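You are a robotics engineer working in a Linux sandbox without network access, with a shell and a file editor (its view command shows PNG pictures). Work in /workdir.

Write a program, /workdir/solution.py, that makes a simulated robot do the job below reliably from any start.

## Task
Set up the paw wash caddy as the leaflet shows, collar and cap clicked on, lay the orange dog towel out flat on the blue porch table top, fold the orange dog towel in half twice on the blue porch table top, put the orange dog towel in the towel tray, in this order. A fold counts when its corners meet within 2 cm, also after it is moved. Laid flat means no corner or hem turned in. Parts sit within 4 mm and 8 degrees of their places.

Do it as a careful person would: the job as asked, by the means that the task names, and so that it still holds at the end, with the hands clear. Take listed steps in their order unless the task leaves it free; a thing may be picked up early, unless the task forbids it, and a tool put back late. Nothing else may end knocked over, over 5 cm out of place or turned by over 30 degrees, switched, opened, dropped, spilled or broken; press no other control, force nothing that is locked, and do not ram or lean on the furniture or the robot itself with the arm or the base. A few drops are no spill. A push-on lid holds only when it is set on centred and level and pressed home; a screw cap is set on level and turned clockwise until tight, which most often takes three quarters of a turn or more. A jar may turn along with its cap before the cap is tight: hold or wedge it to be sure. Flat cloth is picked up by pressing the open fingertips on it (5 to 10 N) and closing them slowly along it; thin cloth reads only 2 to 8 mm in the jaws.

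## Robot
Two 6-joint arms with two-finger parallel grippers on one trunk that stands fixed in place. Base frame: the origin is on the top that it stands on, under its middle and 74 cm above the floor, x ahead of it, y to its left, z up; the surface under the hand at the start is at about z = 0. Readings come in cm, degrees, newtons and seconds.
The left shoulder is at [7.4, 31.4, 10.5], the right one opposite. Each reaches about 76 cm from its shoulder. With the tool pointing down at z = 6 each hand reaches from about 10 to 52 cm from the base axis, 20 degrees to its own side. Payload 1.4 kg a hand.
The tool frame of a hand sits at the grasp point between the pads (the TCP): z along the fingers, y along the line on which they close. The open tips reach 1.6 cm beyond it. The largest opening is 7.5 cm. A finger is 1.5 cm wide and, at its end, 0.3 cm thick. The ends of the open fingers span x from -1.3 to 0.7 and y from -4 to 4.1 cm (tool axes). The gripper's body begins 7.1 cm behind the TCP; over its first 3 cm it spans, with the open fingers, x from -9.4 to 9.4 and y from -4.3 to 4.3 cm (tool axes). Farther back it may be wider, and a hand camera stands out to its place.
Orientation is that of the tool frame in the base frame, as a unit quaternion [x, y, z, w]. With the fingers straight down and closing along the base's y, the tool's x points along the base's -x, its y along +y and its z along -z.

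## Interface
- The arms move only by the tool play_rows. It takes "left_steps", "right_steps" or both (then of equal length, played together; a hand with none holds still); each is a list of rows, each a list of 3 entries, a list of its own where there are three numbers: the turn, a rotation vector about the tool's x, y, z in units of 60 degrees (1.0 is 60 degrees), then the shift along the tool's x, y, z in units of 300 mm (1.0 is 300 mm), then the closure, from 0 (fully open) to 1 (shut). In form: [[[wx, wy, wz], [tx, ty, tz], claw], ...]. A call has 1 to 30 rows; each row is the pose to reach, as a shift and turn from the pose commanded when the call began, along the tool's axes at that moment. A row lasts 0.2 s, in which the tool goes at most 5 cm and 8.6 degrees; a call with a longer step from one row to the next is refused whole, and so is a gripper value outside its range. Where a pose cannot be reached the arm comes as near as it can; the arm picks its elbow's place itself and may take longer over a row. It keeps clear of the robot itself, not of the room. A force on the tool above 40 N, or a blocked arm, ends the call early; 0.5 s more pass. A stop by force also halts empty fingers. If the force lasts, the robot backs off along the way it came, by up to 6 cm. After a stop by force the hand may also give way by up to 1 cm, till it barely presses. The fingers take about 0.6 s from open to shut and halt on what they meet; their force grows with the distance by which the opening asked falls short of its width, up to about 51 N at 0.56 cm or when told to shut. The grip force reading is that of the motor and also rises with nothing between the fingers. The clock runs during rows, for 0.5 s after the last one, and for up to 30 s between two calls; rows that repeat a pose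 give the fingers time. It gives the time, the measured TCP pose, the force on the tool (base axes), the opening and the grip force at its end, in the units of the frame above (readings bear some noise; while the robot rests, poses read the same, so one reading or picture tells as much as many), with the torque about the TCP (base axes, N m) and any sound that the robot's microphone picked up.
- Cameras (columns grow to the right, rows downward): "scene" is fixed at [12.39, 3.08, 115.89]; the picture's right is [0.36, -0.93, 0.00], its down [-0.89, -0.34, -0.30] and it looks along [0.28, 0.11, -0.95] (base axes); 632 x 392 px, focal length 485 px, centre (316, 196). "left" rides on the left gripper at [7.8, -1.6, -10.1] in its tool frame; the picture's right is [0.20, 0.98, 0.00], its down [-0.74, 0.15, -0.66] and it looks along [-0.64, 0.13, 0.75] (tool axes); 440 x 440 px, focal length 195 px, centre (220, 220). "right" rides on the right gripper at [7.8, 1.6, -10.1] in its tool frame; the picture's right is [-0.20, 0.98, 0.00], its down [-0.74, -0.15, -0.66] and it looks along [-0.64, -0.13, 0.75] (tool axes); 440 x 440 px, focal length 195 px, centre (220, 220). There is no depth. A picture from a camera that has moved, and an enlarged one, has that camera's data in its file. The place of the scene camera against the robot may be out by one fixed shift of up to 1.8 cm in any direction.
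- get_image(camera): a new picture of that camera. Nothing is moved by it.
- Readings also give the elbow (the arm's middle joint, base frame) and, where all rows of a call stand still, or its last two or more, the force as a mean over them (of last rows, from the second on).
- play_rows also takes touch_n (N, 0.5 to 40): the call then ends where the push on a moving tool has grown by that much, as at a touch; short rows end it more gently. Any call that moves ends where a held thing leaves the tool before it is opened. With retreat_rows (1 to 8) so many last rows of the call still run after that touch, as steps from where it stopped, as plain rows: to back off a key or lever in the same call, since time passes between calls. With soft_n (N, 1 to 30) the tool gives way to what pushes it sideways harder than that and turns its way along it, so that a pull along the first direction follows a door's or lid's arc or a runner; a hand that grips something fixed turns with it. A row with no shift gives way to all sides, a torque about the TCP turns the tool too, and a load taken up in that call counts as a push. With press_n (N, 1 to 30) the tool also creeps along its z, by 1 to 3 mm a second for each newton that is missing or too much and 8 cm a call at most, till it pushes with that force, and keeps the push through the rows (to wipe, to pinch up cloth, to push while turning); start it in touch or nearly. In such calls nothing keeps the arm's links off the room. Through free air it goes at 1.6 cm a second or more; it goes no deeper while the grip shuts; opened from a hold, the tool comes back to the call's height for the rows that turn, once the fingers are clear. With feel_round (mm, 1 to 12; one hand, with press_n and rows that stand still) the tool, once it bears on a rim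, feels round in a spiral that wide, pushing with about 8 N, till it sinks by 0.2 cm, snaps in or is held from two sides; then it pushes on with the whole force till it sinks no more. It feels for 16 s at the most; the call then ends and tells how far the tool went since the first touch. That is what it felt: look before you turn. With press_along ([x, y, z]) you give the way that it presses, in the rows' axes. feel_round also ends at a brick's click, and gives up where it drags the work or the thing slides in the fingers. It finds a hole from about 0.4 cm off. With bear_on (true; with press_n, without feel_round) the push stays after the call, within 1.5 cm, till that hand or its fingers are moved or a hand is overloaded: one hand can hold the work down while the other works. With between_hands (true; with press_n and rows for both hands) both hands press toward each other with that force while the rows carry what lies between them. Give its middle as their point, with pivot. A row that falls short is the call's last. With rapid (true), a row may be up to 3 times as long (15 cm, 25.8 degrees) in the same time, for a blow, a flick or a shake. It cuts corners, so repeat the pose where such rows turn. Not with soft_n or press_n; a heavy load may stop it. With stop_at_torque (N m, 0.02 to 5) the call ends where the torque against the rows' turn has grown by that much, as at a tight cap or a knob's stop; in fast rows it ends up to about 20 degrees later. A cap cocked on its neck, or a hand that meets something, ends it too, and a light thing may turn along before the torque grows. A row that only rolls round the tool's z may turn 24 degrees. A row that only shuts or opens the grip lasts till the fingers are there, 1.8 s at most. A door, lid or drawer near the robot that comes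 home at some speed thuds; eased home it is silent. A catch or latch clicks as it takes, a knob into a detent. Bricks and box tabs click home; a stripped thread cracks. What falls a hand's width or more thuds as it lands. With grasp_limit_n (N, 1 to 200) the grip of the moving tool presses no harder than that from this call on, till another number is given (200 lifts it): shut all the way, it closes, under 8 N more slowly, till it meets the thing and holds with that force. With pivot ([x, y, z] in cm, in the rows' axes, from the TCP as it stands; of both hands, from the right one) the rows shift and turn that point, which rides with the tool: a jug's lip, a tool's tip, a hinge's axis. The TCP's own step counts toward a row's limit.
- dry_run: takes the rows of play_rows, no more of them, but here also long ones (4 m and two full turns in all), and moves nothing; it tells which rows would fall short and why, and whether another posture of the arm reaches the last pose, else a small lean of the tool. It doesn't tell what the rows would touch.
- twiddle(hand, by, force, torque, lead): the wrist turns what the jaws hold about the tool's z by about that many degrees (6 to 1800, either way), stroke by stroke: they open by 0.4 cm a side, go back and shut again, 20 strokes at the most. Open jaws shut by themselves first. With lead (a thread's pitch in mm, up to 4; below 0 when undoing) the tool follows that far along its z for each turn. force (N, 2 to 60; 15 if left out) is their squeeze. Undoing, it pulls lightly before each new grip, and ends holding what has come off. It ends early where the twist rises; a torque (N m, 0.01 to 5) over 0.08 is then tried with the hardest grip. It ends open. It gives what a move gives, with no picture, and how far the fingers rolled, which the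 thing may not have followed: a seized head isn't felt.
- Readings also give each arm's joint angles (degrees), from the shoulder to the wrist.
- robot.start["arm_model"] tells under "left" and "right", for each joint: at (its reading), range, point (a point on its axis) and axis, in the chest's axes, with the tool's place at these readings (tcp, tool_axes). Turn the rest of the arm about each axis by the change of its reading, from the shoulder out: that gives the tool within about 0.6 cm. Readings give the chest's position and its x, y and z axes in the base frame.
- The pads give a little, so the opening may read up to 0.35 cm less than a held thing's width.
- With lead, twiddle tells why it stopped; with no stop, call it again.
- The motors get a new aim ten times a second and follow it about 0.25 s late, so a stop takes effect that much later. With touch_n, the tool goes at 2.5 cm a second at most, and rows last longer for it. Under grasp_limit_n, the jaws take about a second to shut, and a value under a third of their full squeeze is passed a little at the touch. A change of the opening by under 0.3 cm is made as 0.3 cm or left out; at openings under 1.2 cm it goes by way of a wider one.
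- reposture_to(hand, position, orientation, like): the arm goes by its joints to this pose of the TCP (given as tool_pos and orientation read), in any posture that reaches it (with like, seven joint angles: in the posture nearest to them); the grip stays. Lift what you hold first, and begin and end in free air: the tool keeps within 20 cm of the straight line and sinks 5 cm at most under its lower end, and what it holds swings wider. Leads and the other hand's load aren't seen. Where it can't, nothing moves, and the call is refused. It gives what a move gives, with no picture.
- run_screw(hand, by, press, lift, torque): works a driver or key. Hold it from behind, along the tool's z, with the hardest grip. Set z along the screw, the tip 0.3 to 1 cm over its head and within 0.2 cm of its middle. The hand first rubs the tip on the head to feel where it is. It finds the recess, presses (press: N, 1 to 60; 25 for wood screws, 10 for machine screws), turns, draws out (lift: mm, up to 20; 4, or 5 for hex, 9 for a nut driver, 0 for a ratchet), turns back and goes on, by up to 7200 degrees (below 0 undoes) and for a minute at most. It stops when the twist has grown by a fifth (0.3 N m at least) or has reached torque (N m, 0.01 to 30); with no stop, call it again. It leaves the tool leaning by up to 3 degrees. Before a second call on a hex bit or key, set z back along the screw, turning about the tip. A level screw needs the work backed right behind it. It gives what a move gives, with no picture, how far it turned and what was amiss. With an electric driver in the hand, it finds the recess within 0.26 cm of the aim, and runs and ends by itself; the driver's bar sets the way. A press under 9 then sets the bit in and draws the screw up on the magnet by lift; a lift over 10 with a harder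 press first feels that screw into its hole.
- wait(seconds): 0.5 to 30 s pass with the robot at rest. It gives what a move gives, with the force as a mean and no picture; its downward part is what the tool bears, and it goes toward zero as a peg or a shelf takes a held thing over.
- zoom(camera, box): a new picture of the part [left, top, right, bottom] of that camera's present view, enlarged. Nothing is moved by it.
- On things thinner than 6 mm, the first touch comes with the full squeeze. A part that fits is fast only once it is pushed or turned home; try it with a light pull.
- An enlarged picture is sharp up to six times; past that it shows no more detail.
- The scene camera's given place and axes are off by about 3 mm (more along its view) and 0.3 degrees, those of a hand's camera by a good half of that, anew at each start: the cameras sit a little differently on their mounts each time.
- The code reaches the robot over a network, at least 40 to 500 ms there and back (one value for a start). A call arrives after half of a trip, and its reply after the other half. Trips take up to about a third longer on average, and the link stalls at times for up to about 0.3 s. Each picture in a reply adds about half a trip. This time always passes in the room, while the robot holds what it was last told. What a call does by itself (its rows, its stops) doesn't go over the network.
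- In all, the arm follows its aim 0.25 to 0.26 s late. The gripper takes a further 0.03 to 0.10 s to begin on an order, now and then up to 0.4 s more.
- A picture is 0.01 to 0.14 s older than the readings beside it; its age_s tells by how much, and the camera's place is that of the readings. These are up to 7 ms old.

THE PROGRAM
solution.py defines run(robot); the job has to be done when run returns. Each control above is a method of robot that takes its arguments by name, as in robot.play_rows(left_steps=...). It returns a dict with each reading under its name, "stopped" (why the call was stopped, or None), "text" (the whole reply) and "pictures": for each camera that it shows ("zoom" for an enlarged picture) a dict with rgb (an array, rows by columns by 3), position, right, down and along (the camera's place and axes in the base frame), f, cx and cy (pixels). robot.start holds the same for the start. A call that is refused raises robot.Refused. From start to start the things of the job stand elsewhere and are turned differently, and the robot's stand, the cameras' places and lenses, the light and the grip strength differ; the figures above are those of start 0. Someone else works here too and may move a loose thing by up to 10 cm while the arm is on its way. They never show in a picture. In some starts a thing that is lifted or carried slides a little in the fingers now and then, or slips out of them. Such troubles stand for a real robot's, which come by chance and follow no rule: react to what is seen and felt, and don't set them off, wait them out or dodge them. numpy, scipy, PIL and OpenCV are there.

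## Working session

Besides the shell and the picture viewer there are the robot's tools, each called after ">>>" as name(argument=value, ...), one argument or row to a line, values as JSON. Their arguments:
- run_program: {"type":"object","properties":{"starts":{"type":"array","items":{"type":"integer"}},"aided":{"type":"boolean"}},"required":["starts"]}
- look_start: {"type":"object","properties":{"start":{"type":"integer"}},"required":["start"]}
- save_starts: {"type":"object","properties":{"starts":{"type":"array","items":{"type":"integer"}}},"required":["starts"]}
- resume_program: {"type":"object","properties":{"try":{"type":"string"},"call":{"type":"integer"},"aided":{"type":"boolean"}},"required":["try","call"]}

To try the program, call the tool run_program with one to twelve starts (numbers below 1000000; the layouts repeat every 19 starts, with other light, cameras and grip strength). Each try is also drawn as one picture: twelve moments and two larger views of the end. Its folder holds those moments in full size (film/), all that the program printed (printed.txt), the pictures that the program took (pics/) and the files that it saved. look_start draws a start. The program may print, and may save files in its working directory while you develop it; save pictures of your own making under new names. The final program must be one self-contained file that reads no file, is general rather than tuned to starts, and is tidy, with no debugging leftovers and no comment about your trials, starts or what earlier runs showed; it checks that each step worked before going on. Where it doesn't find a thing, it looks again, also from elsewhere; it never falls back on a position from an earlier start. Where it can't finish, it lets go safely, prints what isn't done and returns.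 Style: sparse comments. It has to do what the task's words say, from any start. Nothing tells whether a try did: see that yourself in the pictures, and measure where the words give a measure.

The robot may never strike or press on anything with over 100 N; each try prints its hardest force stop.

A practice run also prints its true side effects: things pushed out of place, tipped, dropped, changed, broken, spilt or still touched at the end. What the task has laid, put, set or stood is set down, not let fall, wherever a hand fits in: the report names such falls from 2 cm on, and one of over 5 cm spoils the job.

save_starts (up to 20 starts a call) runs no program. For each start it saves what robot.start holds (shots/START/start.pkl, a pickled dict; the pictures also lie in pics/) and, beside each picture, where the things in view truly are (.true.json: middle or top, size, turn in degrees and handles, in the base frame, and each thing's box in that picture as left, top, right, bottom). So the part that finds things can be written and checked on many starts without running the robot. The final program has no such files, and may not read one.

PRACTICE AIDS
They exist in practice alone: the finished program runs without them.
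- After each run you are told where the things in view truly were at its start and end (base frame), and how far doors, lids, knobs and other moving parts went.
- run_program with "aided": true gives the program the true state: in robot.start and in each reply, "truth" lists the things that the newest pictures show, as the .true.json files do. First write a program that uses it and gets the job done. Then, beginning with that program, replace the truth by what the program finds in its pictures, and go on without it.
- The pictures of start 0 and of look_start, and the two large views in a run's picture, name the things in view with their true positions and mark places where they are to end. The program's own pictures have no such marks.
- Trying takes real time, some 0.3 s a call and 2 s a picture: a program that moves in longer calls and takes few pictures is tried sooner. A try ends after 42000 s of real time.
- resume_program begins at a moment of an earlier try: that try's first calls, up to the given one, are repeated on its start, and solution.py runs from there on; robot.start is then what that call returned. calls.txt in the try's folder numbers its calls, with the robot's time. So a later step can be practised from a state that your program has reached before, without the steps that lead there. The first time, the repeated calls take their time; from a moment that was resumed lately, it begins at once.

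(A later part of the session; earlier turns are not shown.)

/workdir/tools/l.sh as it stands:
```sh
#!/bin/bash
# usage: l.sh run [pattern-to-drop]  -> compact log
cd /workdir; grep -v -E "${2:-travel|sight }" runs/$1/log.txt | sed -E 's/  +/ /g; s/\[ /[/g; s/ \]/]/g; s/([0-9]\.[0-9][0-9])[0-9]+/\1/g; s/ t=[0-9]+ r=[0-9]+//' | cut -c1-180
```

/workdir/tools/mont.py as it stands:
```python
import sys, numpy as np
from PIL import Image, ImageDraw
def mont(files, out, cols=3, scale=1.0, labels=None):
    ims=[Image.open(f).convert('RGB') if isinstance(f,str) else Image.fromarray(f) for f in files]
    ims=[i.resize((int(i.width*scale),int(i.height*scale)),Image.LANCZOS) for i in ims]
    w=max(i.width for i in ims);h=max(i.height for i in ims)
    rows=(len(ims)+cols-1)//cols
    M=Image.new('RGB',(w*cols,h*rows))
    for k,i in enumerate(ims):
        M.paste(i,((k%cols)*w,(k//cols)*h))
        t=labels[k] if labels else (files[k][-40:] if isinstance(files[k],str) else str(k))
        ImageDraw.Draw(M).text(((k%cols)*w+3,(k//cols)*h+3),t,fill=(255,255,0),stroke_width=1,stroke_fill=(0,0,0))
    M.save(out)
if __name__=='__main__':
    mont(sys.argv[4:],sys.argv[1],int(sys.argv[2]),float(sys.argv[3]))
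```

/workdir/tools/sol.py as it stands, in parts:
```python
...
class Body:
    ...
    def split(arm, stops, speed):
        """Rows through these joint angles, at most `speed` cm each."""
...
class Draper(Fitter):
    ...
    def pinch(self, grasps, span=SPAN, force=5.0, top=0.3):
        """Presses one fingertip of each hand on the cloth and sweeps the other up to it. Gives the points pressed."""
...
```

>>> run_program(
  starts=[41,43,44,46,48,49,50,51,52,53,54,55],
  aided=true,
)

```text
start 41: the program ran to its end; ended at 215 s after 140 calls; force stops 0; side effects: none; picture: runs/043_start41/film.png
truly, at the start (base frame, cm): paw washer middle [35.2, 34.6, 4.1], turned 52.0 degrees; paw soap middle [30.8, 25.4, 5.0], turned -177.0 degrees; paw balm stick middle [34.9, 18.6, 3.8], turned -42.0 degrees; mud brush middle [26.9, 38.0, 3.5], turned 85.0 degrees; bristle liner middle [37.3, 10.0, 4.5], turned -123.0 degrees; splash collar middle [43.3, 43.8, 1.4], turned 8.0 degrees; balm cap middle [27.6, 30.7, 1.1], turned -114.0 degrees; orange dog towel middle [45.0, -1.4, 2.2], its own corners [[47.9, -4.6, 0.3], [57.4, 1.2, 0.3], [49.7, -1.9, 4.3], [31.8, -15.3, 1.2]], 28% lying open; blue porch table top top [57.5, 0.0, 0.0], turned -180.0 degrees; tray top [40.0, -35.0, 0.4], turned -90.0 degrees; towel tray middle [40.0, -35.0, 1.5], turned -90.0 degrees; paw wash caddy middle [50.0, 29.5, 1.5], turned -90.0 degrees; leaflet middle [74.1, 29.0, 13.3], turned -87.0 degrees
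truly, at the end (base frame, cm): paw washer middle [38.0, 41.7, 2.8], turned -64.0 degrees; paw soap middle [30.8, 25.4, 5.0], turned -177.0 degrees; paw balm stick middle [34.9, 18.6, 3.8], turned -42.0 degrees; mud brush middle [26.9, 38.0, 3.5], turned 85.0 degrees; bristle liner middle [37.3, 10.0, 4.5], turned -123.0 degrees; splash collar middle [44.4, 47.1, 1.4], turned 11.0 degrees; balm cap middle [27.6, 30.7, 1.1], turned -114.0 degrees; orange dog towel middle [45.0, -1.4, 2.2], its own corners [[47.9, -4.6, 0.3], [57.4, 1.2, 0.3], [49.7, -1.9, 4.3], [31.8, -15.3, 1.2]], 28% lying open; blue porch table top top [57.5, 0.0, 0.0], turned -180.0 degrees; tray top [40.0, -35.0, 0.4], turned -90.0 degrees; paw wash caddy middle [50.0, 29.5, 1.5], turned -90.0 degrees; towel tray middle [40.0, -35.0, 1.5], turned -90.0 degrees; leaflet middle [74.1, 29.0, 13.3], turned -87.0 degrees
Stopped: a part was moved

start 43: the program ran to its end; ended at 2664 s after 1462 calls; force stops 0; side effects: none; picture: runs/043_start43/film.png
truly, at the start (base frame, cm): paw washer middle [45.1, 16.4, 4.1], turned 170.0 degrees; paw soap middle [25.8, 9.4, 5.0], turned -90.0 degrees; paw balm stick middle [34.1, 25.6, 3.8], turned -173.0 degrees; mud brush middle [22.5, 56.5, 3.5], turned 172.0 degrees; bristle liner middle [36.5, 13.9, 4.5], turned 174.0 degrees; splash collar middle [41.2, 45.6, 1.4], turned -108.0 degrees; balm cap middle [27.9, 33.3, 1.1], turned 99.0 degrees; orange dog towel middle [41.3, 0.7, 2.2], its own corners [[44.5, -2.1, 0.6], [53.6, 2.4, 0.3], [45.4, -0.1, 3.0], [29.4, -13.2, 1.2]], 28% lying open; blue porch table top top [52.5, 0.0, 0.0], turned -180.0 degrees; tray top [35.0, -35.0, 0.4], turned -90.0 degrees; paw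 wash caddy middle [45.0, 29.5, 1.5], turned -90.0 degrees; towel tray middle [35.0, -35.0, 1.5], turned -90.0 degrees; leaflet middle [69.8, 22.8, 13.3], turned -75.0 degrees
truly, at the end (base frame, cm): paw washer middle [48.1, 32.8, 4.6], turned -170.0 degrees; paw soap middle [48.8, 25.3, 5.5], turned -50.0 degrees; paw balm stick middle [40.9, 25.1, 4.3], turned 173.0 degrees; mud brush middle [40.1, 32.8, 4.0], turned 119.0 degrees; bristle liner middle [48.1, 32.8, 5.4], turned -156.0 degrees; splash collar middle [48.1, 32.8, 8.9], turned -129.0 degrees; balm cap middle [40.9, 25.1, 7.5], turned 82.0 degrees; orange dog towel middle [33.5, -1.1, 0.3], its own corners [[45.2, 19.9, 0.3], [18.9, 19.0, 0.3], [20.7, -21.4, 0.4], [47.5, -21.5, 0.7]], 97% lying open; blue porch table top top [52.5, 0.0, 0.0], turned -180.0 degrees; tray top [35.0, -35.0, 0.4], turned -90.0 degrees; towel tray middle [35.0, -35.0, 1.5], turned -90.0 degrees; paw wash caddy middle [45.0, 29.5, 1.5], turned -90.0 degrees
 the fingers missed the towel
Spreading the towel goes on after this: the towel slipped out of the fingers
Spreading the towel goes on after this: the fingers missed the towel
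Spreading the towel goes on after this: the fingers missed the towel
Spreading the towel goes on after this: the fingers missed the towel
Spreading the towel goes on after this: the towel slipped out of the fingers
Spreading the towel goes on after this: the fingers missed the towel
Spreading the towel goes on after this: the fingers missed the towel
Spreading the towel goes on after this: the fingers missed the towel
Spreading the towel goes on after this: the fingers missed the towel
Spreading the towel goes on after this: the fingers missed the towel
Spreading the towel goes on after this: the fingers missed the towel
Spreading the towel goes on after this: the fingers missed the towel
Spreading the towel goes on after this: the fingers missed the towel
Spreading the towel goes on after this: the towel slipped out of the fingers
Spreading the towel goes on after this: the fingers missed the towel
Spreading the towel goes on after this: the towel slipped out of the fingers
Spreading the towel goes on after this: the towel slipped out of the fingers
Spreading the towel goes on after this: the fingers missed the towel
Spreading the towel goes on after this: the fingers missed the towel
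Folding the towel goes on after this: the right hand was stopped on its way: out of reach
Folding the towel goes on after this: the right hand was stopped on its way: out of reach
Folding the towel goes on after this: the right hand was stopped on its way: out of reach
Folding the towel goes on after this: the right hand was stopped on its way: out of reach
Folding the towel goes on after this: the right hand was stopped on its way: out of reach
Folding the towel goes on after this: the right hand was stopped on its way: out of reach
Folding the towel goes on after this: the right hand was stopped on its way: out of reach
Folding the towel goes on after this: the right hand was stopped on its way: out of reach
Folding the towel goes on after this: the right hand was stopped on its way: out of reach
Folding the towel goes on after this: the right hand was stopped on its way: out of reach
Folding the towel goes on after this: the right hand was stopped on its way: out of reach
Folding the towel goes on after this: the right hand was stopped on its way: out of reach
Stopped: the towel did not stay folded

start 44: the program ran to its end; ended at 2840 s after 1273 calls; force stops 0; side effects: none; picture: runs/043_start44/film.png
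truly, at the start (base frame, cm): paw washer middle [28.8, 6.8, 4.1], turned 82.0 degrees; paw soap middle [32.3, 22.9, 5.0], turned -176.0 degrees; paw balm stick middle [28.1, 36.0, 3.8], turned -41.0 degrees; mud brush middle [37.9, 56.8, 3.5], turned 138.0 degrees; bristle liner middle [44.8, 17.1, 4.5], turned 93.0 degrees; splash collar middle [31.0, 44.6, 1.4], turned -93.0 degrees; balm cap middle [44.1, 45.2, 1.1], turned 156.0 degrees; orange dog towel middle [43.7, -0.2, 2.2], its own corners [[48.7, -1.5, 0.3], [53.8, 6.9, 0.3], [49.3, 1.4, 2.0], [39.4, -17.4, 0.4]], 28% lying open; blue porch table top top [57.5, 0.0, 0.0], turned -180.0 degrees; tray top [40.0, -35.0, 0.4], turned -90.0 degrees; towel tray middle [40.0, -35.0, 1.5], turned -90.0 degrees; paw wash caddy middle [50.0, 29.5, 1.5], turned -90.0 degrees
truly, at the end (base frame, cm): paw washer middle [53.2, 32.9, 4.6], turned 124.0 degrees; paw soap middle [54.0, 25.3, 5.5], turned -166.0 degrees; paw balm stick middle [46.1, 25.0, 4.3], turned -66.0 degrees; mud brush middle [45.4, 32.8, 4.0], turned 102.0 degrees; bristle liner middle [53.2, 32.8, 5.4], turned 88.0 degrees; splash collar middle [53.2, 32.9, 8.9], turned -121.0 degrees; balm cap middle [46.1, 25.0, 7.5], turned 128.0 degrees; orange dog towel middle [40.6, -35.9, 1.6], its own corners [[33.7, -41.4, 2.3], [31.6, -41.2, 2.2], [28.6, -41.4, 1.1], [30.4, -42.7, 1.2]], 28% lying open; blue porch table top top [57.5, 0.0, 0.0], turned -180.0 degrees; tray top [40.0, -35.0, 0.4], turned -90.0 degrees; paw wash caddy middle [50.0, 29.5, 1.5], turned -90.0 degrees; towel tray middle [40.0, -35.0, 1.5], turned -90.0 degrees
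Spreading the towel goes on after this: the fingers missed the towel
Spreading the towel goes on after this: the fingers missed the towel
Spreading the towel goes on after this: the towel slipped out of the fingers
Spreading the towel goes on after this: the fingers missed the towel
Spreading the towel goes on after this: the fingers missed the towel
Spreading the towel goes on after this: the towel slipped out of the fingers
Spreading the towel goes on after this: the fingers missed the towel
Spreading the towel goes on after this: the fingers missed the towel
Folding the towel goes on after this: the towel slipped out of the fingers

start 46: the program ran to its end; ended at 1065 s after 699 calls; force stops 0; side effects: none; picture: runs/043_start46/film.png
truly, at the start (base frame, cm): paw washer middle [29.6, 36.6, 4.1], turned 116.0 degrees; paw soap middle [26.7, 13.5, 5.0], turned -80.0 degrees; paw balm stick middle [53.1, 17.7, 3.8], turned 39.0 degrees; mud brush middle [54.9, 43.9, 3.5], turned 88.0 degrees; bristle liner middle [32.2, 25.1, 4.5], turned 146.0 degrees; splash collar middle [46.8, 47.0, 1.4], turned -30.0 degrees; balm cap middle [34.8, 51.2, 1.1], turned 0.0 degrees; orange dog towel middle [40.7, -4.8, 2.3], its own corners [[45.6, -6.3, 0.3], [50.5, 3.1, 0.3], [45.6, -3.2, 4.6], [35.5, -21.3, 1.9]], 26% lying open; blue porch table top top [57.5, 0.0, 0.0], turned -180.0 degrees; tray top [40.0, -35.0, 0.4], turned -90.0 degrees; towel tray middle [40.0, -35.0, 1.5], turned -90.0 degrees; paw wash caddy middle [50.0, 29.5, 1.5], turned -90.0 degrees
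truly, at the end (base frame, cm): paw washer middle [53.1, 32.8, 4.6], turned 105.0 degrees; paw soap middle [54.1, 25.4, 5.5], turned -46.0 degrees; paw balm stick middle [45.8, 25.3, 4.3], turned 39.0 degrees; mud brush middle [45.2, 33.0, 4.0], turned 76.0 degrees; bristle liner middle [53.1, 32.9, 5.4], turned 162.0 degrees; splash collar middle [53.1, 32.8, 8.9], turned -19.0 degrees; balm cap middle [45.8, 25.3, 7.5], turned -43.0 degrees; orange dog towel middle [39.6, -36.1, 1.6], its own corners [[29.7, -42.2, 2.0], [31.6, -41.8, 2.7], [30.1, -43.8, 0.9], [29.9, -43.4, 1.6]], 27% lying open; blue porch table top top [57.5, 0.0, 0.0], turned -180.0 degrees; tray top [40.0, -35.0, 0.4], turned -90.0 degrees; paw wash caddy middle [50.0, 29.5, 1.5], turned -90.0 degrees; towel tray middle [40.0, -35.0, 1.5], turned -90.0 degrees
Spreading the towel goes on after this: the fingers missed the towel

start 48: the program ran to its end; ended at 1482 s after 811 calls; force stops 0; side effects: none; picture: runs/043_start48/film.png
truly, at the start (base frame, cm): paw washer middle [32.6, 27.6, 4.1], turned -110.0 degrees; paw soap middle [30.5, 18.6, 5.0], turned -151.0 degrees; paw balm stick middle [43.9, 9.7, 3.8], turned 4.0 degrees; mud brush middle [23.3, 20.6, 3.5], turned 19.0 degrees; bristle liner middle [31.7, 37.0, 4.5], turned 178.0 degrees; splash collar middle [43.8, 45.5, 1.4], turned -131.0 degrees; balm cap middle [28.9, 42.9, 1.1], turned -38.0 degrees; orange dog towel middle [46.2, 2.2, 2.3], its own corners [[49.8, 0.7, 0.3], [54.5, 10.8, 0.3], [49.2, 4.8, 5.5], [42.4, -12.4, 0.3]], 25% lying open; blue porch table top top [57.5, 0.0, 0.0], turned -180.0 degrees; tray top [40.0, -35.0, 0.4], turned -90.0 degrees; towel tray middle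 [40.0, -35.0, 1.5], turned -90.0 degrees; paw wash caddy middle [50.0, 29.5, 1.5], turned -90.0 degrees; leaflet middle [74.1, 32.7, 13.3], turned -99.0 degrees
truly, at the end (base frame, cm): paw washer middle [53.2, 32.8, 4.6], turned -128.0 degrees; paw soap middle [54.2, 25.2, 5.5], turned -111.0 degrees; paw balm stick middle [46.3, 25.0, 4.3], turned 76.0 degrees; mud brush middle [45.5, 32.7, 4.0], turned 32.0 degrees; bristle liner middle [53.2, 32.6, 5.4], turned 166.0 degrees; splash collar middle [53.2, 32.8, 8.9], turned -150.0 degrees; balm cap middle [46.3, 25.0, 7.5], turned -75.0 degrees; orange dog towel middle [26.6, -0.8, 1.5], its own corners [[38.0, -5.7, 0.7], [38.0, -8.5, 1.6], [29.9, 5.6, 1.4], [36.7, -4.2, 1.7]], 27% lying open; blue porch table top top [57.5, 0.0, 0.0], turned -180.0 degrees; tray top [40.0, -35.0, 0.4], turned -90.0 degrees; towel tray middle [40.0, -35.0, 1.5], turned -90.0 degrees; paw wash caddy middle [50.1, 29.5, 1.5], turned -90.0 degrees
Spreading the towel goes on after this: the towel slipped out of the fingers
Spreading the towel goes on after this: the fingers missed the towel
Spreading the towel goes on after this: the fingers missed the towel
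Spreading the towel goes on after this: the right hand was stopped on its way: out of reach
Stopped: the left hand was stopped on its way: out of reach

start 49: the program ran to its end; ended at 306 s after 187 calls; force stops 0; side effects: none; picture: runs/043_start49/film.png
truly, at the start (base frame, cm): paw washer middle [41.4, 15.8, 4.1], turned -104.0 degrees; paw soap middle [28.0, 37.0, 5.0], turned -48.0 degrees; paw balm stick middle [30.8, 8.4, 3.8], turned -162.0 degrees; mud brush middle [30.3, 44.5, 3.5], turned 147.0 degrees; bristle liner middle [24.3, 27.3, 4.5], turned -81.0 degrees; splash collar middle [50.2, 50.4, 1.4], turned -28.0 degrees; balm cap middle [26.8, 19.2, 1.1], turned 136.0 degrees; orange dog towel middle [48.2, -3.1, 2.2], its own corners [[52.0, -6.0, 0.3], [58.7, 4.5, 0.3], [52.3, -2.2, 3.8], [43.6, -17.4, 0.3]], 27% lying open; blue porch table top top [57.5, 0.0, 0.0], turned -180.0 degrees; tray top [40.0, -35.0, 0.4], turned -90.0 degrees; towel tray middle [40.0, -35.0, 1.5], turned -90.0 degrees; paw wash caddy middle [50.0, 29.5, 1.5], turned -90.0 degrees
truly, at the end (base frame, cm): paw washer middle [53.2, 33.0, 4.6], turned -75.0 degrees; paw soap middle [28.0, 37.0, 5.0], turned -48.0 degrees; paw balm stick middle [30.8, 8.4, 3.8], turned -162.0 degrees; mud brush middle [30.3, 44.5, 3.5], turned 147.0 degrees; bristle liner middle [22.1, 32.2, 2.2], turned 84.0 degrees; splash collar middle [50.2, 50.4, 1.4], turned -28.0 degrees; balm cap middle [26.8, 19.2, 1.1], turned 136.0 degrees; orange dog towel middle [48.2, -3.1, 2.2], its own corners [[52.0, -6.0, 0.3], [58.7, 4.5, 0.3], [52.3, -2.2, 3.8], [43.6, -17.4, 0.3]], 27% lying open; blue porch table top top [57.5, 0.0, 0.0], turned -180.0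 degrees; tray top [40.0, -35.0, 0.4], turned -90.0 degrees; towel tray middle [40.0, -35.0, 1.5], turned -90.0 degrees; paw wash caddy middle [50.1, 29.5, 1.5], turned -90.0 degrees
Stopped: a part was moved

start 50: the program ran to its end; ended at 1408 s after 870 calls; force stops 0; side effects: none; picture: runs/043_start50/film.png
truly, at the start (base frame, cm): paw washer middle [32.3, 5.9, 4.1], turned 176.0 degrees; paw soap middle [25.3, 29.3, 5.0], turned 2.0 degrees; paw balm stick middle [34.9, 15.8, 3.8], turned -2.0 degrees; mud brush middle [31.0, 33.1, 3.5], turned 152.0 degrees; bristle liner middle [37.9, 29.0, 4.5], turned -98.0 degrees; splash collar middle [44.6, 49.1, 1.4], turned -167.0 degrees; balm cap middle [35.0, 52.1, 1.1], turned 51.0 degrees; orange dog towel middle [42.3, -0.8, 2.2], its own corners [[48.3, -0.3, 0.3], [51.7, 8.2, 0.3], [46.1, 0.0, 6.0], [32.0, -15.2, 2.3]], 26% lying open; blue porch table top top [57.5, 0.0, 0.0], turned -180.0 degrees; tray top [40.0, -35.0, 0.4], turned -90.0 degrees; towel tray middle [40.0, -35.0, 1.5], turned -90.0 degrees; paw wash caddy middle [50.0, 29.5, 1.5], turned -90.0 degrees
truly, at the end (base frame, cm): paw washer middle [53.2, 32.7, 4.6], turned -137.0 degrees; paw soap middle [54.2, 25.3, 5.5], turned -32.0 degrees; paw balm stick middle [46.0, 25.1, 4.3], turned 18.0 degrees; mud brush middle [45.2, 32.7, 4.0], turned 150.0 degrees; bristle liner middle [53.3, 32.7, 5.4], turned -111.0 degrees; splash collar middle [53.2, 32.7, 8.9], turned 171.0 degrees; balm cap middle [46.0, 25.1, 7.5], turned 7.0 degrees; orange dog towel middle [40.1, -35.8, 1.6], its own corners [[31.9, -40.9, 3.0], [30.9, -42.2, 2.2], [28.8, -40.9, 1.4], [30.2, -41.3, 0.9]], 27% lying open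; blue porch table top top [57.5, 0.0, 0.0], turned -180.0 degrees; tray top [40.0, -35.1, 0.4], turned -90.0 degrees; paw wash caddy middle [50.1, 29.5, 1.5], turned -90.0 degrees; towel tray middle [40.0, -35.1, 1.5], turned -90.0 degrees; leaflet middle [70.9, 18.2, 13.3], turned -88.0 degrees
Spreading the towel goes on after this: the fingers missed the towel
Spreading the towel goes on after this: the fingers missed the towel
Spreading the towel goes on after this: the fingers missed the towel
Spreading the towel goes on after this: the fingers missed the towel
Spreading the towel goes on after this: the fingers missed the towel
Spreading the towel goes on after this: the fingers missed the towel
Spreading the towel goes on after this: the towel slipped out of the fingers

start 51: the program ran to its end; ended at 1832 s after 939 calls; force stops 0; side effects: none; picture: runs/043_start51/film.png
truly, at the start (base frame, cm): paw washer middle [35.0, 18.2, 4.1], turned -166.0 degrees; paw soap middle [34.2, 9.9, 5.0], turned 145.0 degrees; paw balm stick middle [25.1, 20.5, 3.8], turned -127.0 degrees; mud brush middle [39.0, 36.3, 3.5], turned 163.0 degrees; bristle liner middle [32.5, 31.2, 4.5], turned 99.0 degrees; splash collar middle [31.5, 44.2, 1.4], turned -4.0 degrees; balm cap middle [32.3, 52.9, 1.1], turned -130.0 degrees; orange dog towel middle [40.1, -4.9, 2.1], its own corners [[45.3, -5.2, 0.3], [49.5, 2.1, 0.3], [46.1, -5.8, 2.7], [35.3, -22.7, 0.3]], 29% lying open; blue porch table top top [57.5, 0.0, 0.0], turned -180.0 degrees; tray top [40.0, -35.0, 0.4], turned -90.0 degrees; towel tray middle [40.0, -35.0, 1.5], turned -90.0 degrees; paw wash caddy middle [50.0, 29.5, 1.5], turned -90.0 degrees
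truly, at the end (base frame, cm): paw washer middle [53.3, 32.7, 4.6], turned -100.0 degrees; paw soap middle [54.3, 25.1, 5.5], turned 173.0 degrees; paw balm stick middle [46.1, 25.1, 4.3], turned -111.0 degrees; mud brush middle [45.5, 32.7, 4.0], turned 157.0 degrees; bristle liner middle [53.4, 32.7, 5.4], turned 98.0 degrees; splash collar middle [53.3, 32.7, 8.9], turned -29.0 degrees; balm cap middle [46.1, 25.1, 7.5], turned -178.0 degrees; orange dog towel middle [33.5, 0.0, 1.4], its own corners [[48.1, -6.0, 0.4], [27.9, -13.7, 2.5], [37.4, 3.5, 1.9], [29.5, -10.7, 2.8]], 36% lying open; blue porch table top top [57.5, 0.0, 0.0], turned -180.0 degrees; tray top [40.0, -35.0, 0.4], turned -90.0 degrees; towel tray middle [40.0, -35.0, 1.5], turned -90.0 degrees; paw wash caddy middle [50.2, 29.5, 1.5], turned -89.0 degrees; leaflet middle [76.1, 27.3, 13.3], turned -79.0 degrees
Spreading the towel goes on after this: the fingers missed the towel
Spreading the towel goes on after this: a hand was stopped: out of reach
Spreading the towel goes on after this: the towel slipped out of the fingers
Spreading the towel goes on after this: the fingers missed the towel
Spreading the towel goes on after this: a hand was stopped: out of reach
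Stopped: reposture_to was refused: it found no way there; nothing moved

start 52: the program ran to its end; ended at 1751 s after 953 calls; force stops 0; side effects: none; picture: runs/043_start52/film.png
truly, at the start (base frame, cm): paw washer middle [35.6, 12.6, 4.1], turned 131.0 degrees; paw soap middle [24.9, 20.2, 5.0], turned 24.0 degrees; paw balm stick middle [31.7, 34.7, 3.8], turned 56.0 degrees; mud brush middle [27.9, 42.5, 3.5], turned 9.0 degrees; bristle liner middle [31.2, 25.2, 4.5], turned -180.0 degrees; splash collar middle [38.6, 48.0, 1.4], turned 14.0 degrees; balm cap middle [36.8, 21.0, 1.1], turned -3.0 degrees; orange dog towel middle [40.8, -1.5, 2.4], its own corners [[45.6, -3.1, 0.3], [50.4, 7.3, 0.3], [44.4, 0.3, 6.7], [34.9, -17.8, 2.0]], 24% lying open; blue porch table top top [57.5, 0.0, 0.0], turned -180.0 degrees; tray top [40.0, -35.0, 0.4], turned -90.0 degrees; towel tray middle [40.0, -35.0, 1.5], turned -90.0 degrees; paw wash caddy middle [50.0, 29.5, 1.5], turned -90.0 degrees
truly, at the end (base frame, cm): paw washer middle [53.1, 32.9, 4.6], turned 144.0 degrees; paw soap middle [54.1, 25.0, 5.5], turned 26.0 degrees; paw balm stick middle [46.0, 25.1, 4.3], turned 39.0 degrees; mud brush middle [45.2, 32.7, 4.0], turned -16.0 degrees; bristle liner middle [53.2, 33.0, 5.4], turned -126.0 degrees; splash collar middle [53.1, 32.9, 8.9], turned 28.0 degrees; balm cap middle [46.0, 25.1, 7.5], turned 7.0 degrees; orange dog towel middle [39.9, -34.2, 2.3], its own corners [[33.1, -32.8, 1.3], [30.2, -39.0, 0.7], [29.8, -37.7, 1.1], [30.5, -39.1, 1.3]], 24% lying open; blue porch table top top [57.5, 0.0, 0.0], turned -180.0 degrees; tray top [40.0, -35.0, 0.4], turned -90.0 degrees; paw wash caddy middle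 [50.0, 29.5, 1.5], turned -90.0 degrees; towel tray middle [40.0, -35.0, 1.5], turned -90.0 degrees
Spreading the towel goes on after this: reposture_to was refused: it found no way there; nothing moved
Spreading the towel goes on after this: the fingers missed the towel
Spreading the towel goes on after this: the towel slipped out of the fingers
Folding the towel goes on after this: the corner of the towel is not where it was
Folding the towel goes on after this: the corner of the towel is not where it was
Folding the towel goes on after this: the corner of the towel is not where it was

start 53: the program ran to its end; ended at 2306 s after 1177 calls; force stops 0; side effects: none; picture: runs/043_start53/film.png
truly, at the start (base frame, cm): paw washer middle [45.7, 15.4, 4.1], turned -65.0 degrees; paw soap middle [27.4, 25.9, 5.0], turned -28.0 degrees; paw balm stick middle [31.8, 35.3, 3.8], turned -84.0 degrees; mud brush middle [36.7, 50.0, 3.5], turned -19.0 degrees; bristle liner middle [37.2, 35.2, 4.5], turned -96.0 degrees; splash collar middle [27.7, 50.8, 1.4], turned 16.0 degrees; balm cap middle [33.3, 18.8, 1.1], turned 70.0 degrees; orange dog towel middle [45.4, -6.2, 2.0], its own corners [[48.1, -9.2, 0.3], [58.0, -3.4, 0.3], [50.1, -19.7, 0.3], [29.3, -14.8, 0.5]], 38% lying open; blue porch table top top [57.5, 0.0, 0.0], turned -180.0 degrees; tray top [40.0, -35.0, 0.4], turned -90.0 degrees; towel tray middle [40.0, -35.0, 1.5], turned -90.0 degrees; paw wash caddy middle [50.0, 29.5, 1.5], turned -90.0 degrees
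truly, at the end (base frame, cm): paw washer middle [53.5, 32.8, 4.6], turned -44.0 degrees; paw soap middle [54.4, 25.3, 5.5], turned -32.0 degrees; paw balm stick middle [46.2, 25.2, 4.3], turned -101.0 degrees; mud brush middle [45.6, 32.9, 4.0], turned -48.0 degrees; bristle liner middle [53.4, 32.8, 5.4], turned -55.0 degrees; splash collar middle [53.5, 32.8, 8.9], turned -23.0 degrees; balm cap middle [46.2, 25.2, 7.5], turned 88.0 degrees; orange dog towel middle [39.9, -35.5, 1.8], its own corners [[32.0, -41.2, 0.7], [30.0, -42.0, 0.8], [29.5, -40.6, 1.5], [29.7, -38.6, 4.1]], 25% lying open; blue porch table top top [57.5, 0.0, 0.0], turned -180.0 degrees; tray top [40.0, -35.0, 0.4], turned -90.0 degrees; paw wash caddy middle [50.3, 29.5, 1.5], turned -90.0 degrees; towel tray middle [40.0, -35.0, 1.5], turned -90.0 degrees
Spreading the towel goes on after this: the towel slipped out of the fingers
Spreading the towel goes on after this: the fingers missed the towel
Spreading the towel goes on after this: the fingers missed the towel
Spreading the towel goes on after this: the fingers missed the towel

start 54: the program ran to its end; ended at 364 s after 234 calls; force stops 0; side effects: none; picture: runs/043_start54/film.png
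truly, at the start (base frame, cm): paw washer middle [30.3, 20.0, 4.1], turned 67.0 degrees; paw soap middle [27.6, 36.8, 5.0], turned -40.0 degrees; paw balm stick middle [37.8, 28.5, 3.8], turned -23.0 degrees; mud brush middle [31.1, 53.1, 3.5], turned -59.0 degrees; bristle liner middle [37.7, 34.7, 4.5], turned -111.0 degrees; splash collar middle [45.2, 48.1, 1.4], turned -128.0 degrees; balm cap middle [27.7, 43.5, 1.1], turned -32.0 degrees; orange dog towel middle [36.2, -3.3, 2.3], its own corners [[39.1, -7.5, 0.3], [49.7, -2.4, 0.3], [40.7, -5.4, 5.9], [19.2, -12.7, 0.3]], 27% lying open; blue porch table top top [57.5, 0.0, 0.0], turned -180.0 degrees; tray top [40.0, -35.0, 0.4], turned -90.0 degrees; towel tray middle [40.0, -35.0, 1.5], turned -90.0 degrees; paw wash caddy middle [50.0, 29.5, 1.5], turned -90.0 degrees
truly, at the end (base frame, cm): paw washer middle [52.7, 32.9, 4.6], turned 91.0 degrees; paw soap middle [27.6, 36.8, 5.0], turned -40.0 degrees; paw balm stick middle [37.8, 28.5, 3.8], turned -23.0 degrees; mud brush middle [31.1, 53.1, 3.5], turned -59.0 degrees; bristle liner middle [37.7, 34.7, 4.5], turned -111.0 degrees; splash collar middle [45.2, 48.1, 1.4], turned -128.0 degrees; balm cap middle [27.7, 43.5, 1.1], turned -32.0 degrees; orange dog towel middle [36.2, -3.3, 2.3], its own corners [[39.1, -7.5, 0.3], [49.7, -2.4, 0.3], [40.7, -5.4, 5.9], [19.2, -12.7, 0.3]], 27% lying open; blue porch table top top [57.5, 0.0, 0.0], turned -180.0 degrees; tray top [40.0, -35.0, 0.4], turned -90.0 degrees; paw wash caddy middle [49.9, 29.5, 1.5], turned -90.0 degrees; towel tray middle [40.0, -35.0, 1.5], turned -90.0 degrees; leaflet middle [75.1, 31.7, 13.3], turned -89.0 degrees
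Stopped: a part was moved

start 55: the program ran to its end; ended at 1812 s after 984 calls; force stops 0; side effects: pw towel is still touched; picture: runs/043_start55/film.png
truly, at the start (base frame, cm): paw washer middle [47.3, 14.7, 4.1], turned -106.0 degrees; paw soap middle [22.6, 24.4, 5.0], turned -88.0 degrees; paw balm stick middle [27.7, 11.1, 3.8], turned -162.0 degrees; mud brush middle [29.0, 33.8, 3.5], turned -119.0 degrees; bristle liner middle [30.5, 26.0, 4.5], turned 25.0 degrees; splash collar middle [36.8, 48.6, 1.4], turned -166.0 degrees; balm cap middle [37.5, 13.2, 1.1], turned -142.0 degrees; orange dog towel middle [40.9, -4.5, 2.3], its own corners [[44.7, -7.5, 0.3], [53.1, 0.5, 0.3], [43.8, -4.0, 6.4], [29.0, -17.9, 0.8]], 24% lying open; blue porch table top top [57.5, 0.0, 0.0], turned -180.0 degrees; tray top [40.0, -35.0, 0.4], turned -90.0 degrees; towel tray middle [40.0, -35.0, 1.5], turned -90.0 degrees; paw wash caddy middle [50.0, 29.5, 1.5], turned -90.0 degrees; leaflet middle [79.7, 24.8, 13.3], turned -100.0 degrees
truly, at the end (base frame, cm): paw washer middle [53.8, 32.5, 4.6], turned -81.0 degrees; paw soap middle [54.9, 25.1, 5.5], turned -104.0 degrees; paw balm stick middle [47.1, 24.9, 4.3], turned -126.0 degrees; mud brush middle [46.1, 32.3, 4.0], turned -124.0 degrees; bristle liner middle [53.7, 32.5, 5.4], turned 51.0 degrees; splash collar middle [53.8, 32.5, 8.9], turned 163.0 degrees; balm cap middle [47.1, 24.9, 7.5], turned -121.0 degrees; orange dog towel middle [39.2, 8.1, 1.9], its own corners [[46.9, -1.0, 0.3], [32.2, -1.8, 0.3], [49.2, 7.8, 0.3], [43.5, 4.4, 0.2]], 27% lying open; blue porch table top top [57.5, 0.0, 0.0], turned -180.0 degrees; tray top [40.0, -35.0, 0.4],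 turned -90.0 degrees; paw wash caddy middle [50.7, 29.3, 1.5], turned -88.0 degrees; towel tray middle [40.0, -35.0, 1.5], turned -90.0 degrees; leaflet middle [79.7, 24.8, 13.3], turned -100.0 degrees
Spreading the towel goes on after this: the fingers missed the towel
Spreading the towel goes on after this: the fingers missed the towel
Spreading the towel goes on after this: the fingers missed the towel
Spreading the towel goes on after this: the fingers missed the towel
Spreading the towel goes on after this: the fingers missed the towel
Spreading the towel goes on after this: the towel slipped out of the fingers
Spreading the towel goes on after this: the fingers missed the towel
Spreading the towel goes on after this: the towel slipped out of the fingers
Spreading the towel goes on after this: the fingers missed the towel
Spreading the towel goes on after this: the towel slipped out of the fingers
Spreading the towel goes on after this: the right hand cannot reach [33.  2. 25.]
Stopped: reposture_to was refused: it found no way there; nothing moved
```

```bash
cd /workdir
for s in 41 49 54; do echo == $s; tools/l.sh 043_start$s "travel|sight |scan|moved\?" | tail -32 | cut -c1-150; done
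```

```text
== 41
[5] find caddy [49.5 31.5 0.] 1.0
[45] plan washer [2.44 28. 10.77]
[47] see washer [-0.01 -0.06 0.02] 0.82 0.86
[53] see washer [-0.08 0.15 -0.04] 0.71 0.82
[53] at grasp [0.05 -0.11 0.08] 0.48
[54] grip 5.5 5.6 35.7
[55] gripped [0.09 -0.17 -0.02] [-0.57 0.18] 0.8 -0.9 [-0.09 0.22 -0.04]
[57] held washer [0.06 -0. -0.01] [-0.32 0.02] [0.66 0.67 0.67] true [0.15 0.21 -0.]
[58] reply play_rows stopped in row 5 (left hand): the held thing left the tool; the commanded pose is now the measured one {'stopped in row 5 (left h
[58] FAILED washer the left hand was stopped on its way: stopped in row 5 (left hand): the held thing left the tool; the commanded pose is now the mea
[77] plan washer [2.44 28. 21.54]
[79] see washer [-0.17 -0.18 0.] 0.23 0.8
[79] FAILED washer a part was moved
[97] plan washer [2.44 28. 21.47]
[99] see washer [-0.21 -0.14 0.01] 0.25 0.79
[99] FAILED washer a part was moved
[117] plan washer [2.44 28. 21.43]
[119] see washer [-0.14 -0.1 0.01] 0.25 0.8
[119] FAILED washer a part was moved
[137] plan washer [2.44 28. 21.45]
[139] see washer [-0.19 -0.08 0.01] 0.23 0.8
[139] FAILED washer a part was moved
[140] STOPPED a part was moved
== 49
[82] held washer [-0.19 -0.03 0.05] [0.37 0.16] [0.68 0.76 0.65] true [-0.22 0.15 0.31]
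[82] entered? [-0.83 0.04 -1.49] [5.07 0.47]
[84] held washer [-0.03 -0.01 0.] [0.25 0.1] [0.78 0.81 0.46] true [-0.16 -0.01 0.19]
[84] in [-0.84 -0.1 -2.83] [1.76 0.23] want -2.7
[87] SEATED washer [-0.31 0.15 0.07] [1.34 -0.09] 0.89 [-0.04 -0.17 0.]
[87] plan liner [2.1 36. 21.32]
[89] see liner [0.17 0.01 -0.02] 0.88 0.83
[95] see liner [-0.14 0.08 0.08] 0.9 0.82
[95] at grasp [-0.36 -0.13 -0.33] 1.65
[97] see liner [0.01 -0.05 0.02] 0.88 0.83
[97] at grasp [0.01 0.06 -0.08] 0.21
[98] grip 4.08 4.4 8.7
[99] gripped [0.06 0.03 0.01] [-0.28 0.47] 0.91 3.7 [-0.03 -0. 0.04]
[101] held liner [0.09 0.01 -0.01] [-0.61 -0.1] [0.84 0.84 0.88] true [0.25 -0.06 0.09]
[102] reply play_rows stopped in row 8 (left hand): the held thing left the tool; the commanded pose is now the measured one {'stopped in row 8 (left 
[102] FAILED liner the left hand was stopped on its way: stopped in row 8 (left hand): the held thing left the tool; the commanded pose is now the mea
[121] plan liner [-5.05 36. 37.82]
[123] see liner [-1.92 -1.77 -0.] 0.14 0.33
[123] FAILED liner a part was moved
[126] reply play_rows None {'left hand out of reach, approached as far as the arm can': "row 27 (row 27: the arm would meet the robot's body; short by
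[142] plan liner [-5.14 36. 37.93]
[144] see liner [-2.02 -1.56 -0.] 0.14 0.26
[144] FAILED liner a part was moved
[147] reply play_rows None {'left hand out of reach, approached as far as the arm can': "row 27 (row 27: the arm would meet the robot's body; short by
[163] plan liner [-5.14 36. 37.93]
[165] see liner [-2. -1.58 -0.] 0.15 0.24
[165] FAILED liner a part was moved
[168] reply play_rows None {'left hand out of reach, approached as far as the arm can': "row 25 (row 25: the arm would meet the robot's body; short by
[184] plan liner [-5.14 36. 37.93]
[186] see liner [-1.95 -1.73 -0.] 0.16 0.28
[186] FAILED liner a part was moved
[187] STOPPED a part was moved
== 54
[136] seat [-0.67 -0.08 0.47] 0.95
[136] hover [-0.1 -0.01 1.17] [11.26 0.75]
[137] in [0.08 -0.02 -0.81] [11.26 0.78] [0.16 -1.37 0.73 -1.09 0.57 0.4]
[138] in [0.11 0.04 -0.64] [2.76 0.24] [0.24 -1.15 1.05 -1.6 0.59 0.15]
[139] held washer [0.02 -0. -0.] [-0.18 -0.01] [0.69 0.68 0.64] true [-0.1 0.01 -0.07]
[139] entered? [0.13 0.04 -0.64] [2.58 0.22]
[142] held washer [-0.02 0.01 0.] [0.18 -0.03] [0.77 0.78 0.78] true [-0.48 0.08 0.28]
[143] seat [-0.65 -0.03 0.45] 0.92
[143] hover [-0.19 -0.07 1.51] [11.03 0.85]
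[144] in [0.11 0.02 -1.] [11.09 0.64] [0.17 -0.97 0.11 -0.59 0.51 0.35]
[145] in [0.39 -0.02 -1.34] [2.75 0.3] [0.21 -1.82 1.08 -0.83 -0.14 -0.53]
[146] held washer [0.02 -0.01 -0.] [-0.15 -0.] [0.7 0.72 0.69] true [-0.09 0.02 0.]
[146] entered? [0.4 -0.03 -1.34] [2.6 0.29]
[148] held washer [0.01 0. 0.] [-0.05 0.02] [0.69 0.7 0.49] true [-0.1 0.01 0.01]
[148] in [0.36 -0.02 -2.54] [-1.01 0.08] want -2.7
[151] SEATED washer [-0.29 0.09 0.27] [0.29 -0.26] 0.88 [0.26 -0.07 0.]
[151] plan liner [1.94 44. 38.85]
[153] see liner [0.19 0.46 -0.02] 0.4 0.7
[153] FAILED liner a part was moved
[171] plan liner [1.94 44. 38.81]
[173] see liner [0.2 0.62 -0.02] 0.43 0.72
[173] FAILED liner a part was moved
[191] plan liner [1.94 44. 38.89]
[193] see liner [0.1 0.35 -0.04] 0.38 0.74
[193] FAILED liner a part was moved
[211] plan liner [1.94 44. 38.81]
[213] see liner [0.13 0.48 -0.02] 0.4 0.72
[213] FAILED liner a part was moved
[231] plan liner [1.94 44. 38.85]
[233] see liner [0.16 0.6 -0.01] 0.39 0.73
[233] FAILED liner a part was moved
[234] STOPPED a part was moved
```

```bash
cd /workdir && grep -l "left the tool" runs/0{28,38,43}*/log.txt | while read f; do echo -n "$(dirname $f | cut -c6-): "; awk '/edge/{exit} /left the tool/&&/reply/{printf "%s ", $1}' $f; echo; done | grep "\["; cat > /tmp/t2.py <<'E'
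import re,glob,sys,numpy as np
num=lambda s:[float(x) for x in re.findall(r'-?\d+\.?\d*(?:e-?\d+)?',s)]
for f in sorted(glob.glob('/workdir/runs/%s_start*/log.txt'%sys.argv[1])):
    L=[l.split('] ',1) for l in open(f) if l.startswith('[')]
    out=''; 
    for h,l in L:
        if l.startswith('pair') and 'None' not in l: out+=' '+('o' if 'outward' in l else 't')
        elif l.startswith('FAILED') and out: out+={'missed':'M','slipped':'S'}.get(next((k for k in('missed','slipped') if k in l),''),'X')
        elif l.startswith('TOWEL flat'): out+=' FLAT'
        elif l.startswith('TOWEL half'): out+=' H'
        elif l.startswith('TOWEL quarter'): out+=' Q'
        elif l.startswith('TOWEL tray'): out+=' TRAY'
        elif 'max' in l and 'A-B' in l: out+='(%.1f)'%num(l)[-1]
    print(f.split('/')[-2][4:],out)
E
python3 /tmp/t2.py 043
```

```text
043_start41: [58 
043_start49: [102 
start41 
start43  t t o t t t o t FLAT H Q(20.4) tS t tM tS oM t oM o tS tM t oM oS t oM o oM tM oS t t t tM tMX FLAT tM t t tM tM tM t tM tM tS t t oM oS t tS t o tM tM o tX FLATX FLATX FLATX FLATX FLATX FLATX FLATX FLATX FLATX FLATX FLATX
start44  t o o o o o o o o o o o o o o t o t t oM o FLAT H Q(2.4) t t oM o FLAT H Q(2.5) FLAT t t t oS tM tM t o tS t o t t tM oM o t oS FLAT t o H Q(4.4) TRAY(5.1)
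start46  t o FLAT H Q(3.7) t t o tM FLAT H Q(3.0) FLAT t o t o H Q(2.3) TRAY(2.5)
start48  t t o t o tS t o tM t t o FLAT H Q(4.7) tM t o o o FLAT H Q(16.2) FLAT t tX
start49 
start50  t o o FLAT H Q(3.5) t t t oM oM t oM oM t tM o FLAT H Q(2.0) FLAT t t oM o tS o H Q(3.5) TRAY(3.1)
start51  t o o o o o o o o o o o t t t oM FLAT H Q(3.2) tX t tS o t oM o FLAT H Q(19.5) FLAT t oX
start52  t o t t o FLAT H Q(3.1) t t t t o t t o FLAT H Q(3.2) FLAT t tX t tM tS t oX FLATX FLATX FLAT H Q(1.1) TRAY(6.8)
start53  t o o o o o o o o o o o o t o o t o tS t o FLATS o FLAT H Q(3.0) FLAT t t o t oM oM o t t t H Q(18.7) t oM o t o H Q(2.8) TRAY(3.5)
start54 
start55  t o o FLAT H Q(3.1) tM t t o o tM tM o tM tM tS tM t oS tM o FLAT H Q(1.6) FLAT t o t t o H Q(19.2) tS oX
```

```bash
cd /workdir && tools/l.sh 043_start44 | grep -E "flat\?" | head -12 | cut -c1-150; python3 tools/mont.py v/a.png 6 1.0 $(ls runs/043_start44/d*sheet.jpg | head -24) $(ls runs/043_start53/d*sheet.jpg | head -6) $(ls runs/043_start51/d*sheet.jpg | head -6)
```

```text
[609] flat? [[24.9, 16.3], [51.6, 18.6], [50.9, -22.8], [24.2, -22.1]] [-0.64 -0.46 -3. -0.02] 0.33 0.62 0.97
[624] flat? [[25.8, 19.2], [53.0, 17.1], [51.8, -23.4], [25.9, -22.3]] [-1.38 -0.08 -0.84 0.07] 0.38 0.47 0.99
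[691] flat? [[23.4, 15.1], [37.5, 16.1], [37.8, -5.2], [23.6, -5.1]] [-13.17 -13.11 -21.19 -20.11] 0.47 0.31 0.26
[757] flat? [[25.7, 18.6], [52.5, 18.0], [53.8, -22.2], [26.7, -23.4]] [-0.52 -0.21 -1.13 0.61] 0.2 0.78 0.99
[825] flat? [[25.3, 15.7], [39.6, 15.9], [39.4, -5.4], [25.1, -4.5]] [-13.03 -12.99 -21.22 -20.11] 0.42 0.33 0.27
[858] flat? [[24.2, 17.6], [38.1, 18.9], [40.0, -22.6], [23.5, -23.8]] [-13.26 -10.76 0.04 0.13] 0.26 0.65 0.59
[873] flat? [[23.7, 19.2], [38.7, 20.3], [39.4, -21.1], [23.1, -20.8]] [-12.22 -11.02 -1.36 -0.01] 0.52 1.9 0.57
[956] flat? [[27.2, 19.8], [54.4, 17.1], [51.3, -23.0], [26.5, -22.1]] [-2.41 0.07 -1.17 0.52] 0.42 1.14 0.98
[1114] flat? [[24.3, 19.8], [51.5, 19.0], [47.4, -22.6], [22.0, -20.2]] [-1.83 -0.11 -1.32 0.39] 0.11 0.26 0.99
[1129] flat? [[25.6, 17.7], [52.7, 18.0], [53.7, -22.6], [27.2, -23.8]] [-0.83 -0.26 -0.81 0.23] 0.23 0.78 0.99
[1189] flat? [[26.3, 19.2], [53.0, 18.7], [52.6, -22.2], [26.5, -22.5]] [-1.12 -0.57 -0.53 0.25] 0.22 0.55 0.99
```

View /workdir/v/a.png

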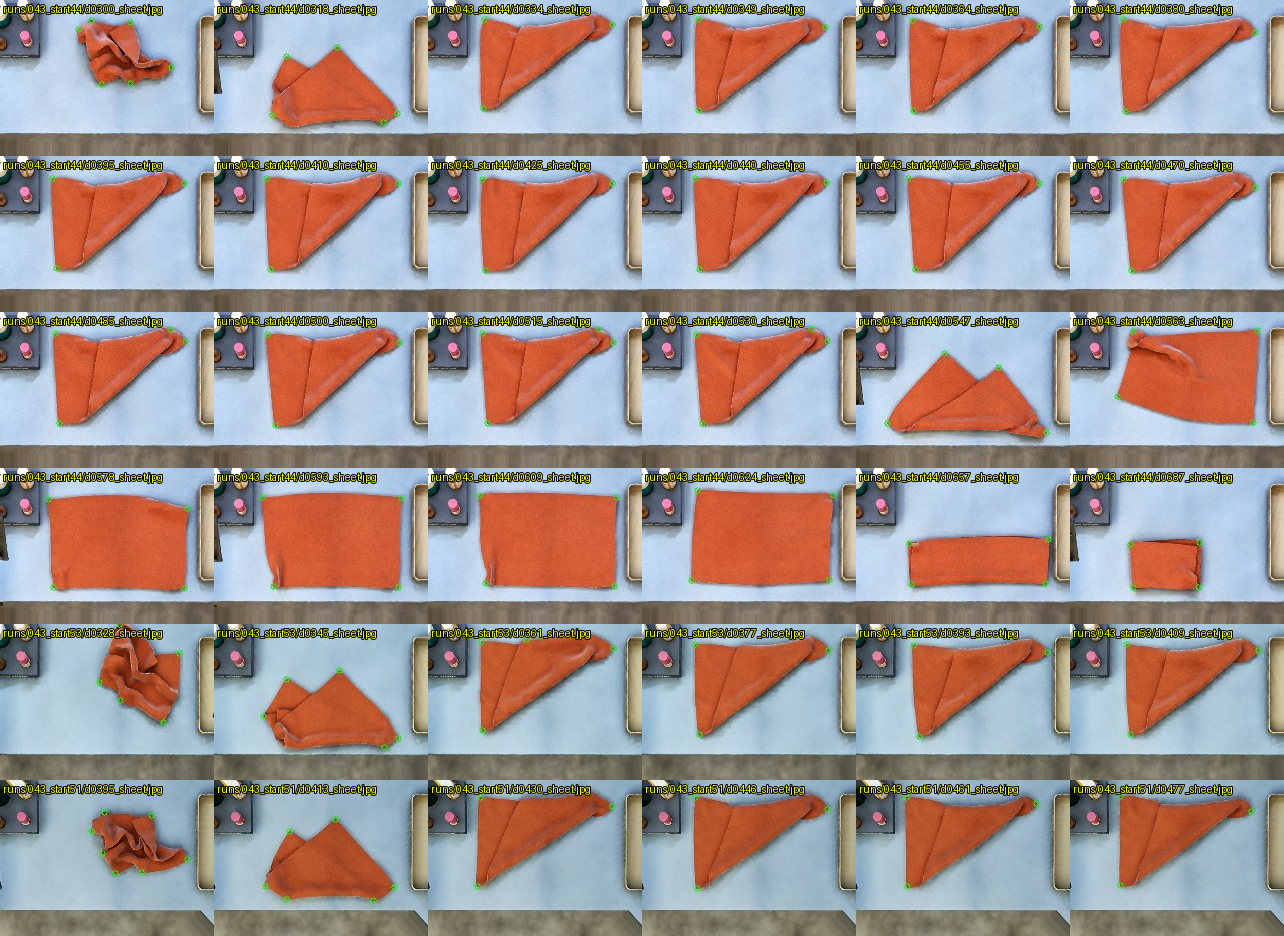

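```bash
cd /workdir && cat > /tmp/t3.py <<'E'
import re,glob,sys,numpy as np
np.set_printoptions(suppress=True,precision=2,linewidth=200)
num=lambda s:[float(x) for x in re.findall(r'-?\d+\.?\d*(?:e-?\d+)?',s)]
rows=[]
for f in sorted(glob.glob('/workdir/runs/%s_start*/log.txt'%sys.argv[1])):
    L=[l.split('] ',1) for l in open(f) if l.startswith('[')]
    pair=None
    for k,(h,l) in enumerate(L):
        if l.startswith('pair') and 'None' not in l: n=num(l); pair=sorted([n[1:3],n[4:6]],key=lambda p:-p[1]); hn=int(h[1:].split()[0]); hov=[]
        if pair and l.startswith('travel') : hov.append(num(l)[:3])
        if pair and l.startswith('pressed'): pr=num(l)
        if pair and l.startswith('shut'): sh=num(l)
        if pair and l.startswith('grip'):
            g=num(l)
            if len(g)==2:
              for a in (0,1): rows.append([int(f.split('/')[-2][9:]),hn,a,*pair[a],*pr[4*a:4*a+4],*sh[5*a:5*a+3],g[a]])
            pair=None
R=np.array(rows); np.save('/tmp/pinch.npy',R)
miss=R[:,-1]<=0.1
print(len(R),miss.sum(),'thin',((R[:,-1]>0.1)&(R[:,-1]<0.25)).sum())
for s in np.unique(R[:,0]):
    for a in (0,1):
        m=(R[:,0]==s)&(R[:,2]==a)
        print(int(s),a,m.sum(),'miss',(m&miss).sum(),'z ok',R[m&~miss,7].mean().round(2),'z miss',R[m&miss,7].round(1),'F',R[m&miss,8].round(0), 'x',R[m&miss,3].round(0))
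E
python3 /tmp/t3.py 043 | cut -c1-330
```

```text
510 51 thin 14
43 0 54 miss 7 z ok 0.56 z miss [0.3 0.5 0.8 0.3 0.4 0.3 0.3] F [10.  4. 14. 10. 11.  7.  6.] x [52. 44. 19. 20. 24. 39. 39.]
43 1 54 miss 14 z ok 0.22 z miss [ 0.1 -0.  -0.   0.4  0.3  0.5  0.4  0.4  0.2  0.2  0.2  0.3  0.4  0.1] F [ 6.  8.  6. 10. 10. 10. 10. 10.  9.  9.  8. 10.  8.  8.] x [30. 42. 40. 52. 52. 26. 26. 25. 26. 26. 26. 25. 25. 20.]
44 0 45 miss 1 z ok 0.55 z miss [0.5] F [11.] x [36.]
44 1 45 miss 5 z ok 0.55 z miss [0.5 0.4 0.4 0.3 0.7] F [11.  9.  9. 10.  9.] x [50. 37. 37. 22. 44.]
46 0 10 miss 0 z ok 0.45 z miss [] F [] x []
46 1 10 miss 1 z ok 0.48 z miss [0.2] F [9.] x [28.]
48 0 18 miss 0 z ok 0.6 z miss [] F [] x []
48 1 18 miss 2 z ok 0.56 z miss [0.3 1. ] F [10. 11.] x [31. 28.]
50 0 20 miss 6 z ok 0.51 z miss [0.3 0.2 0.2 0.3 0.2 0.3] F [7. 8. 7. 7. 8. 6.] x [42. 42. 42. 42. 42. 49.]
50 1 20 miss 0 z ok 0.5 z miss [] F [] x []
51 0 25 miss 1 z ok 0.49 z miss [0.3] F [11.] x [51.]
51 1 25 miss 1 z ok 0.67 z miss [0.6] F [6.] x [53.]
52 0 20 miss 1 z ok 0.73 z miss [0.4] F [11.] x [32.]
52 1 20 miss 1 z ok 0.53 z miss [1.1] F [10.] x [40.]
53 0 37 miss 3 z ok 0.49 z miss [0.5 0.4 0.4] F [ 6.  9. 11.] x [51. 52. 54.]
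53 1 37 miss 0 z ok 0.57 z miss [] F [] x []
55 0 26 miss 7 z ok 0.59 z miss [1.  0.2 0.2 0.3 0.3 0.4 0.4] F [11.  8. 11.  7.  7.  8.  8.] x [41. 30. 30. 28. 28. 43. 34.]
55 1 26 miss 1 z ok 0.71 z miss [0.4] F [10.] x [45.]
```

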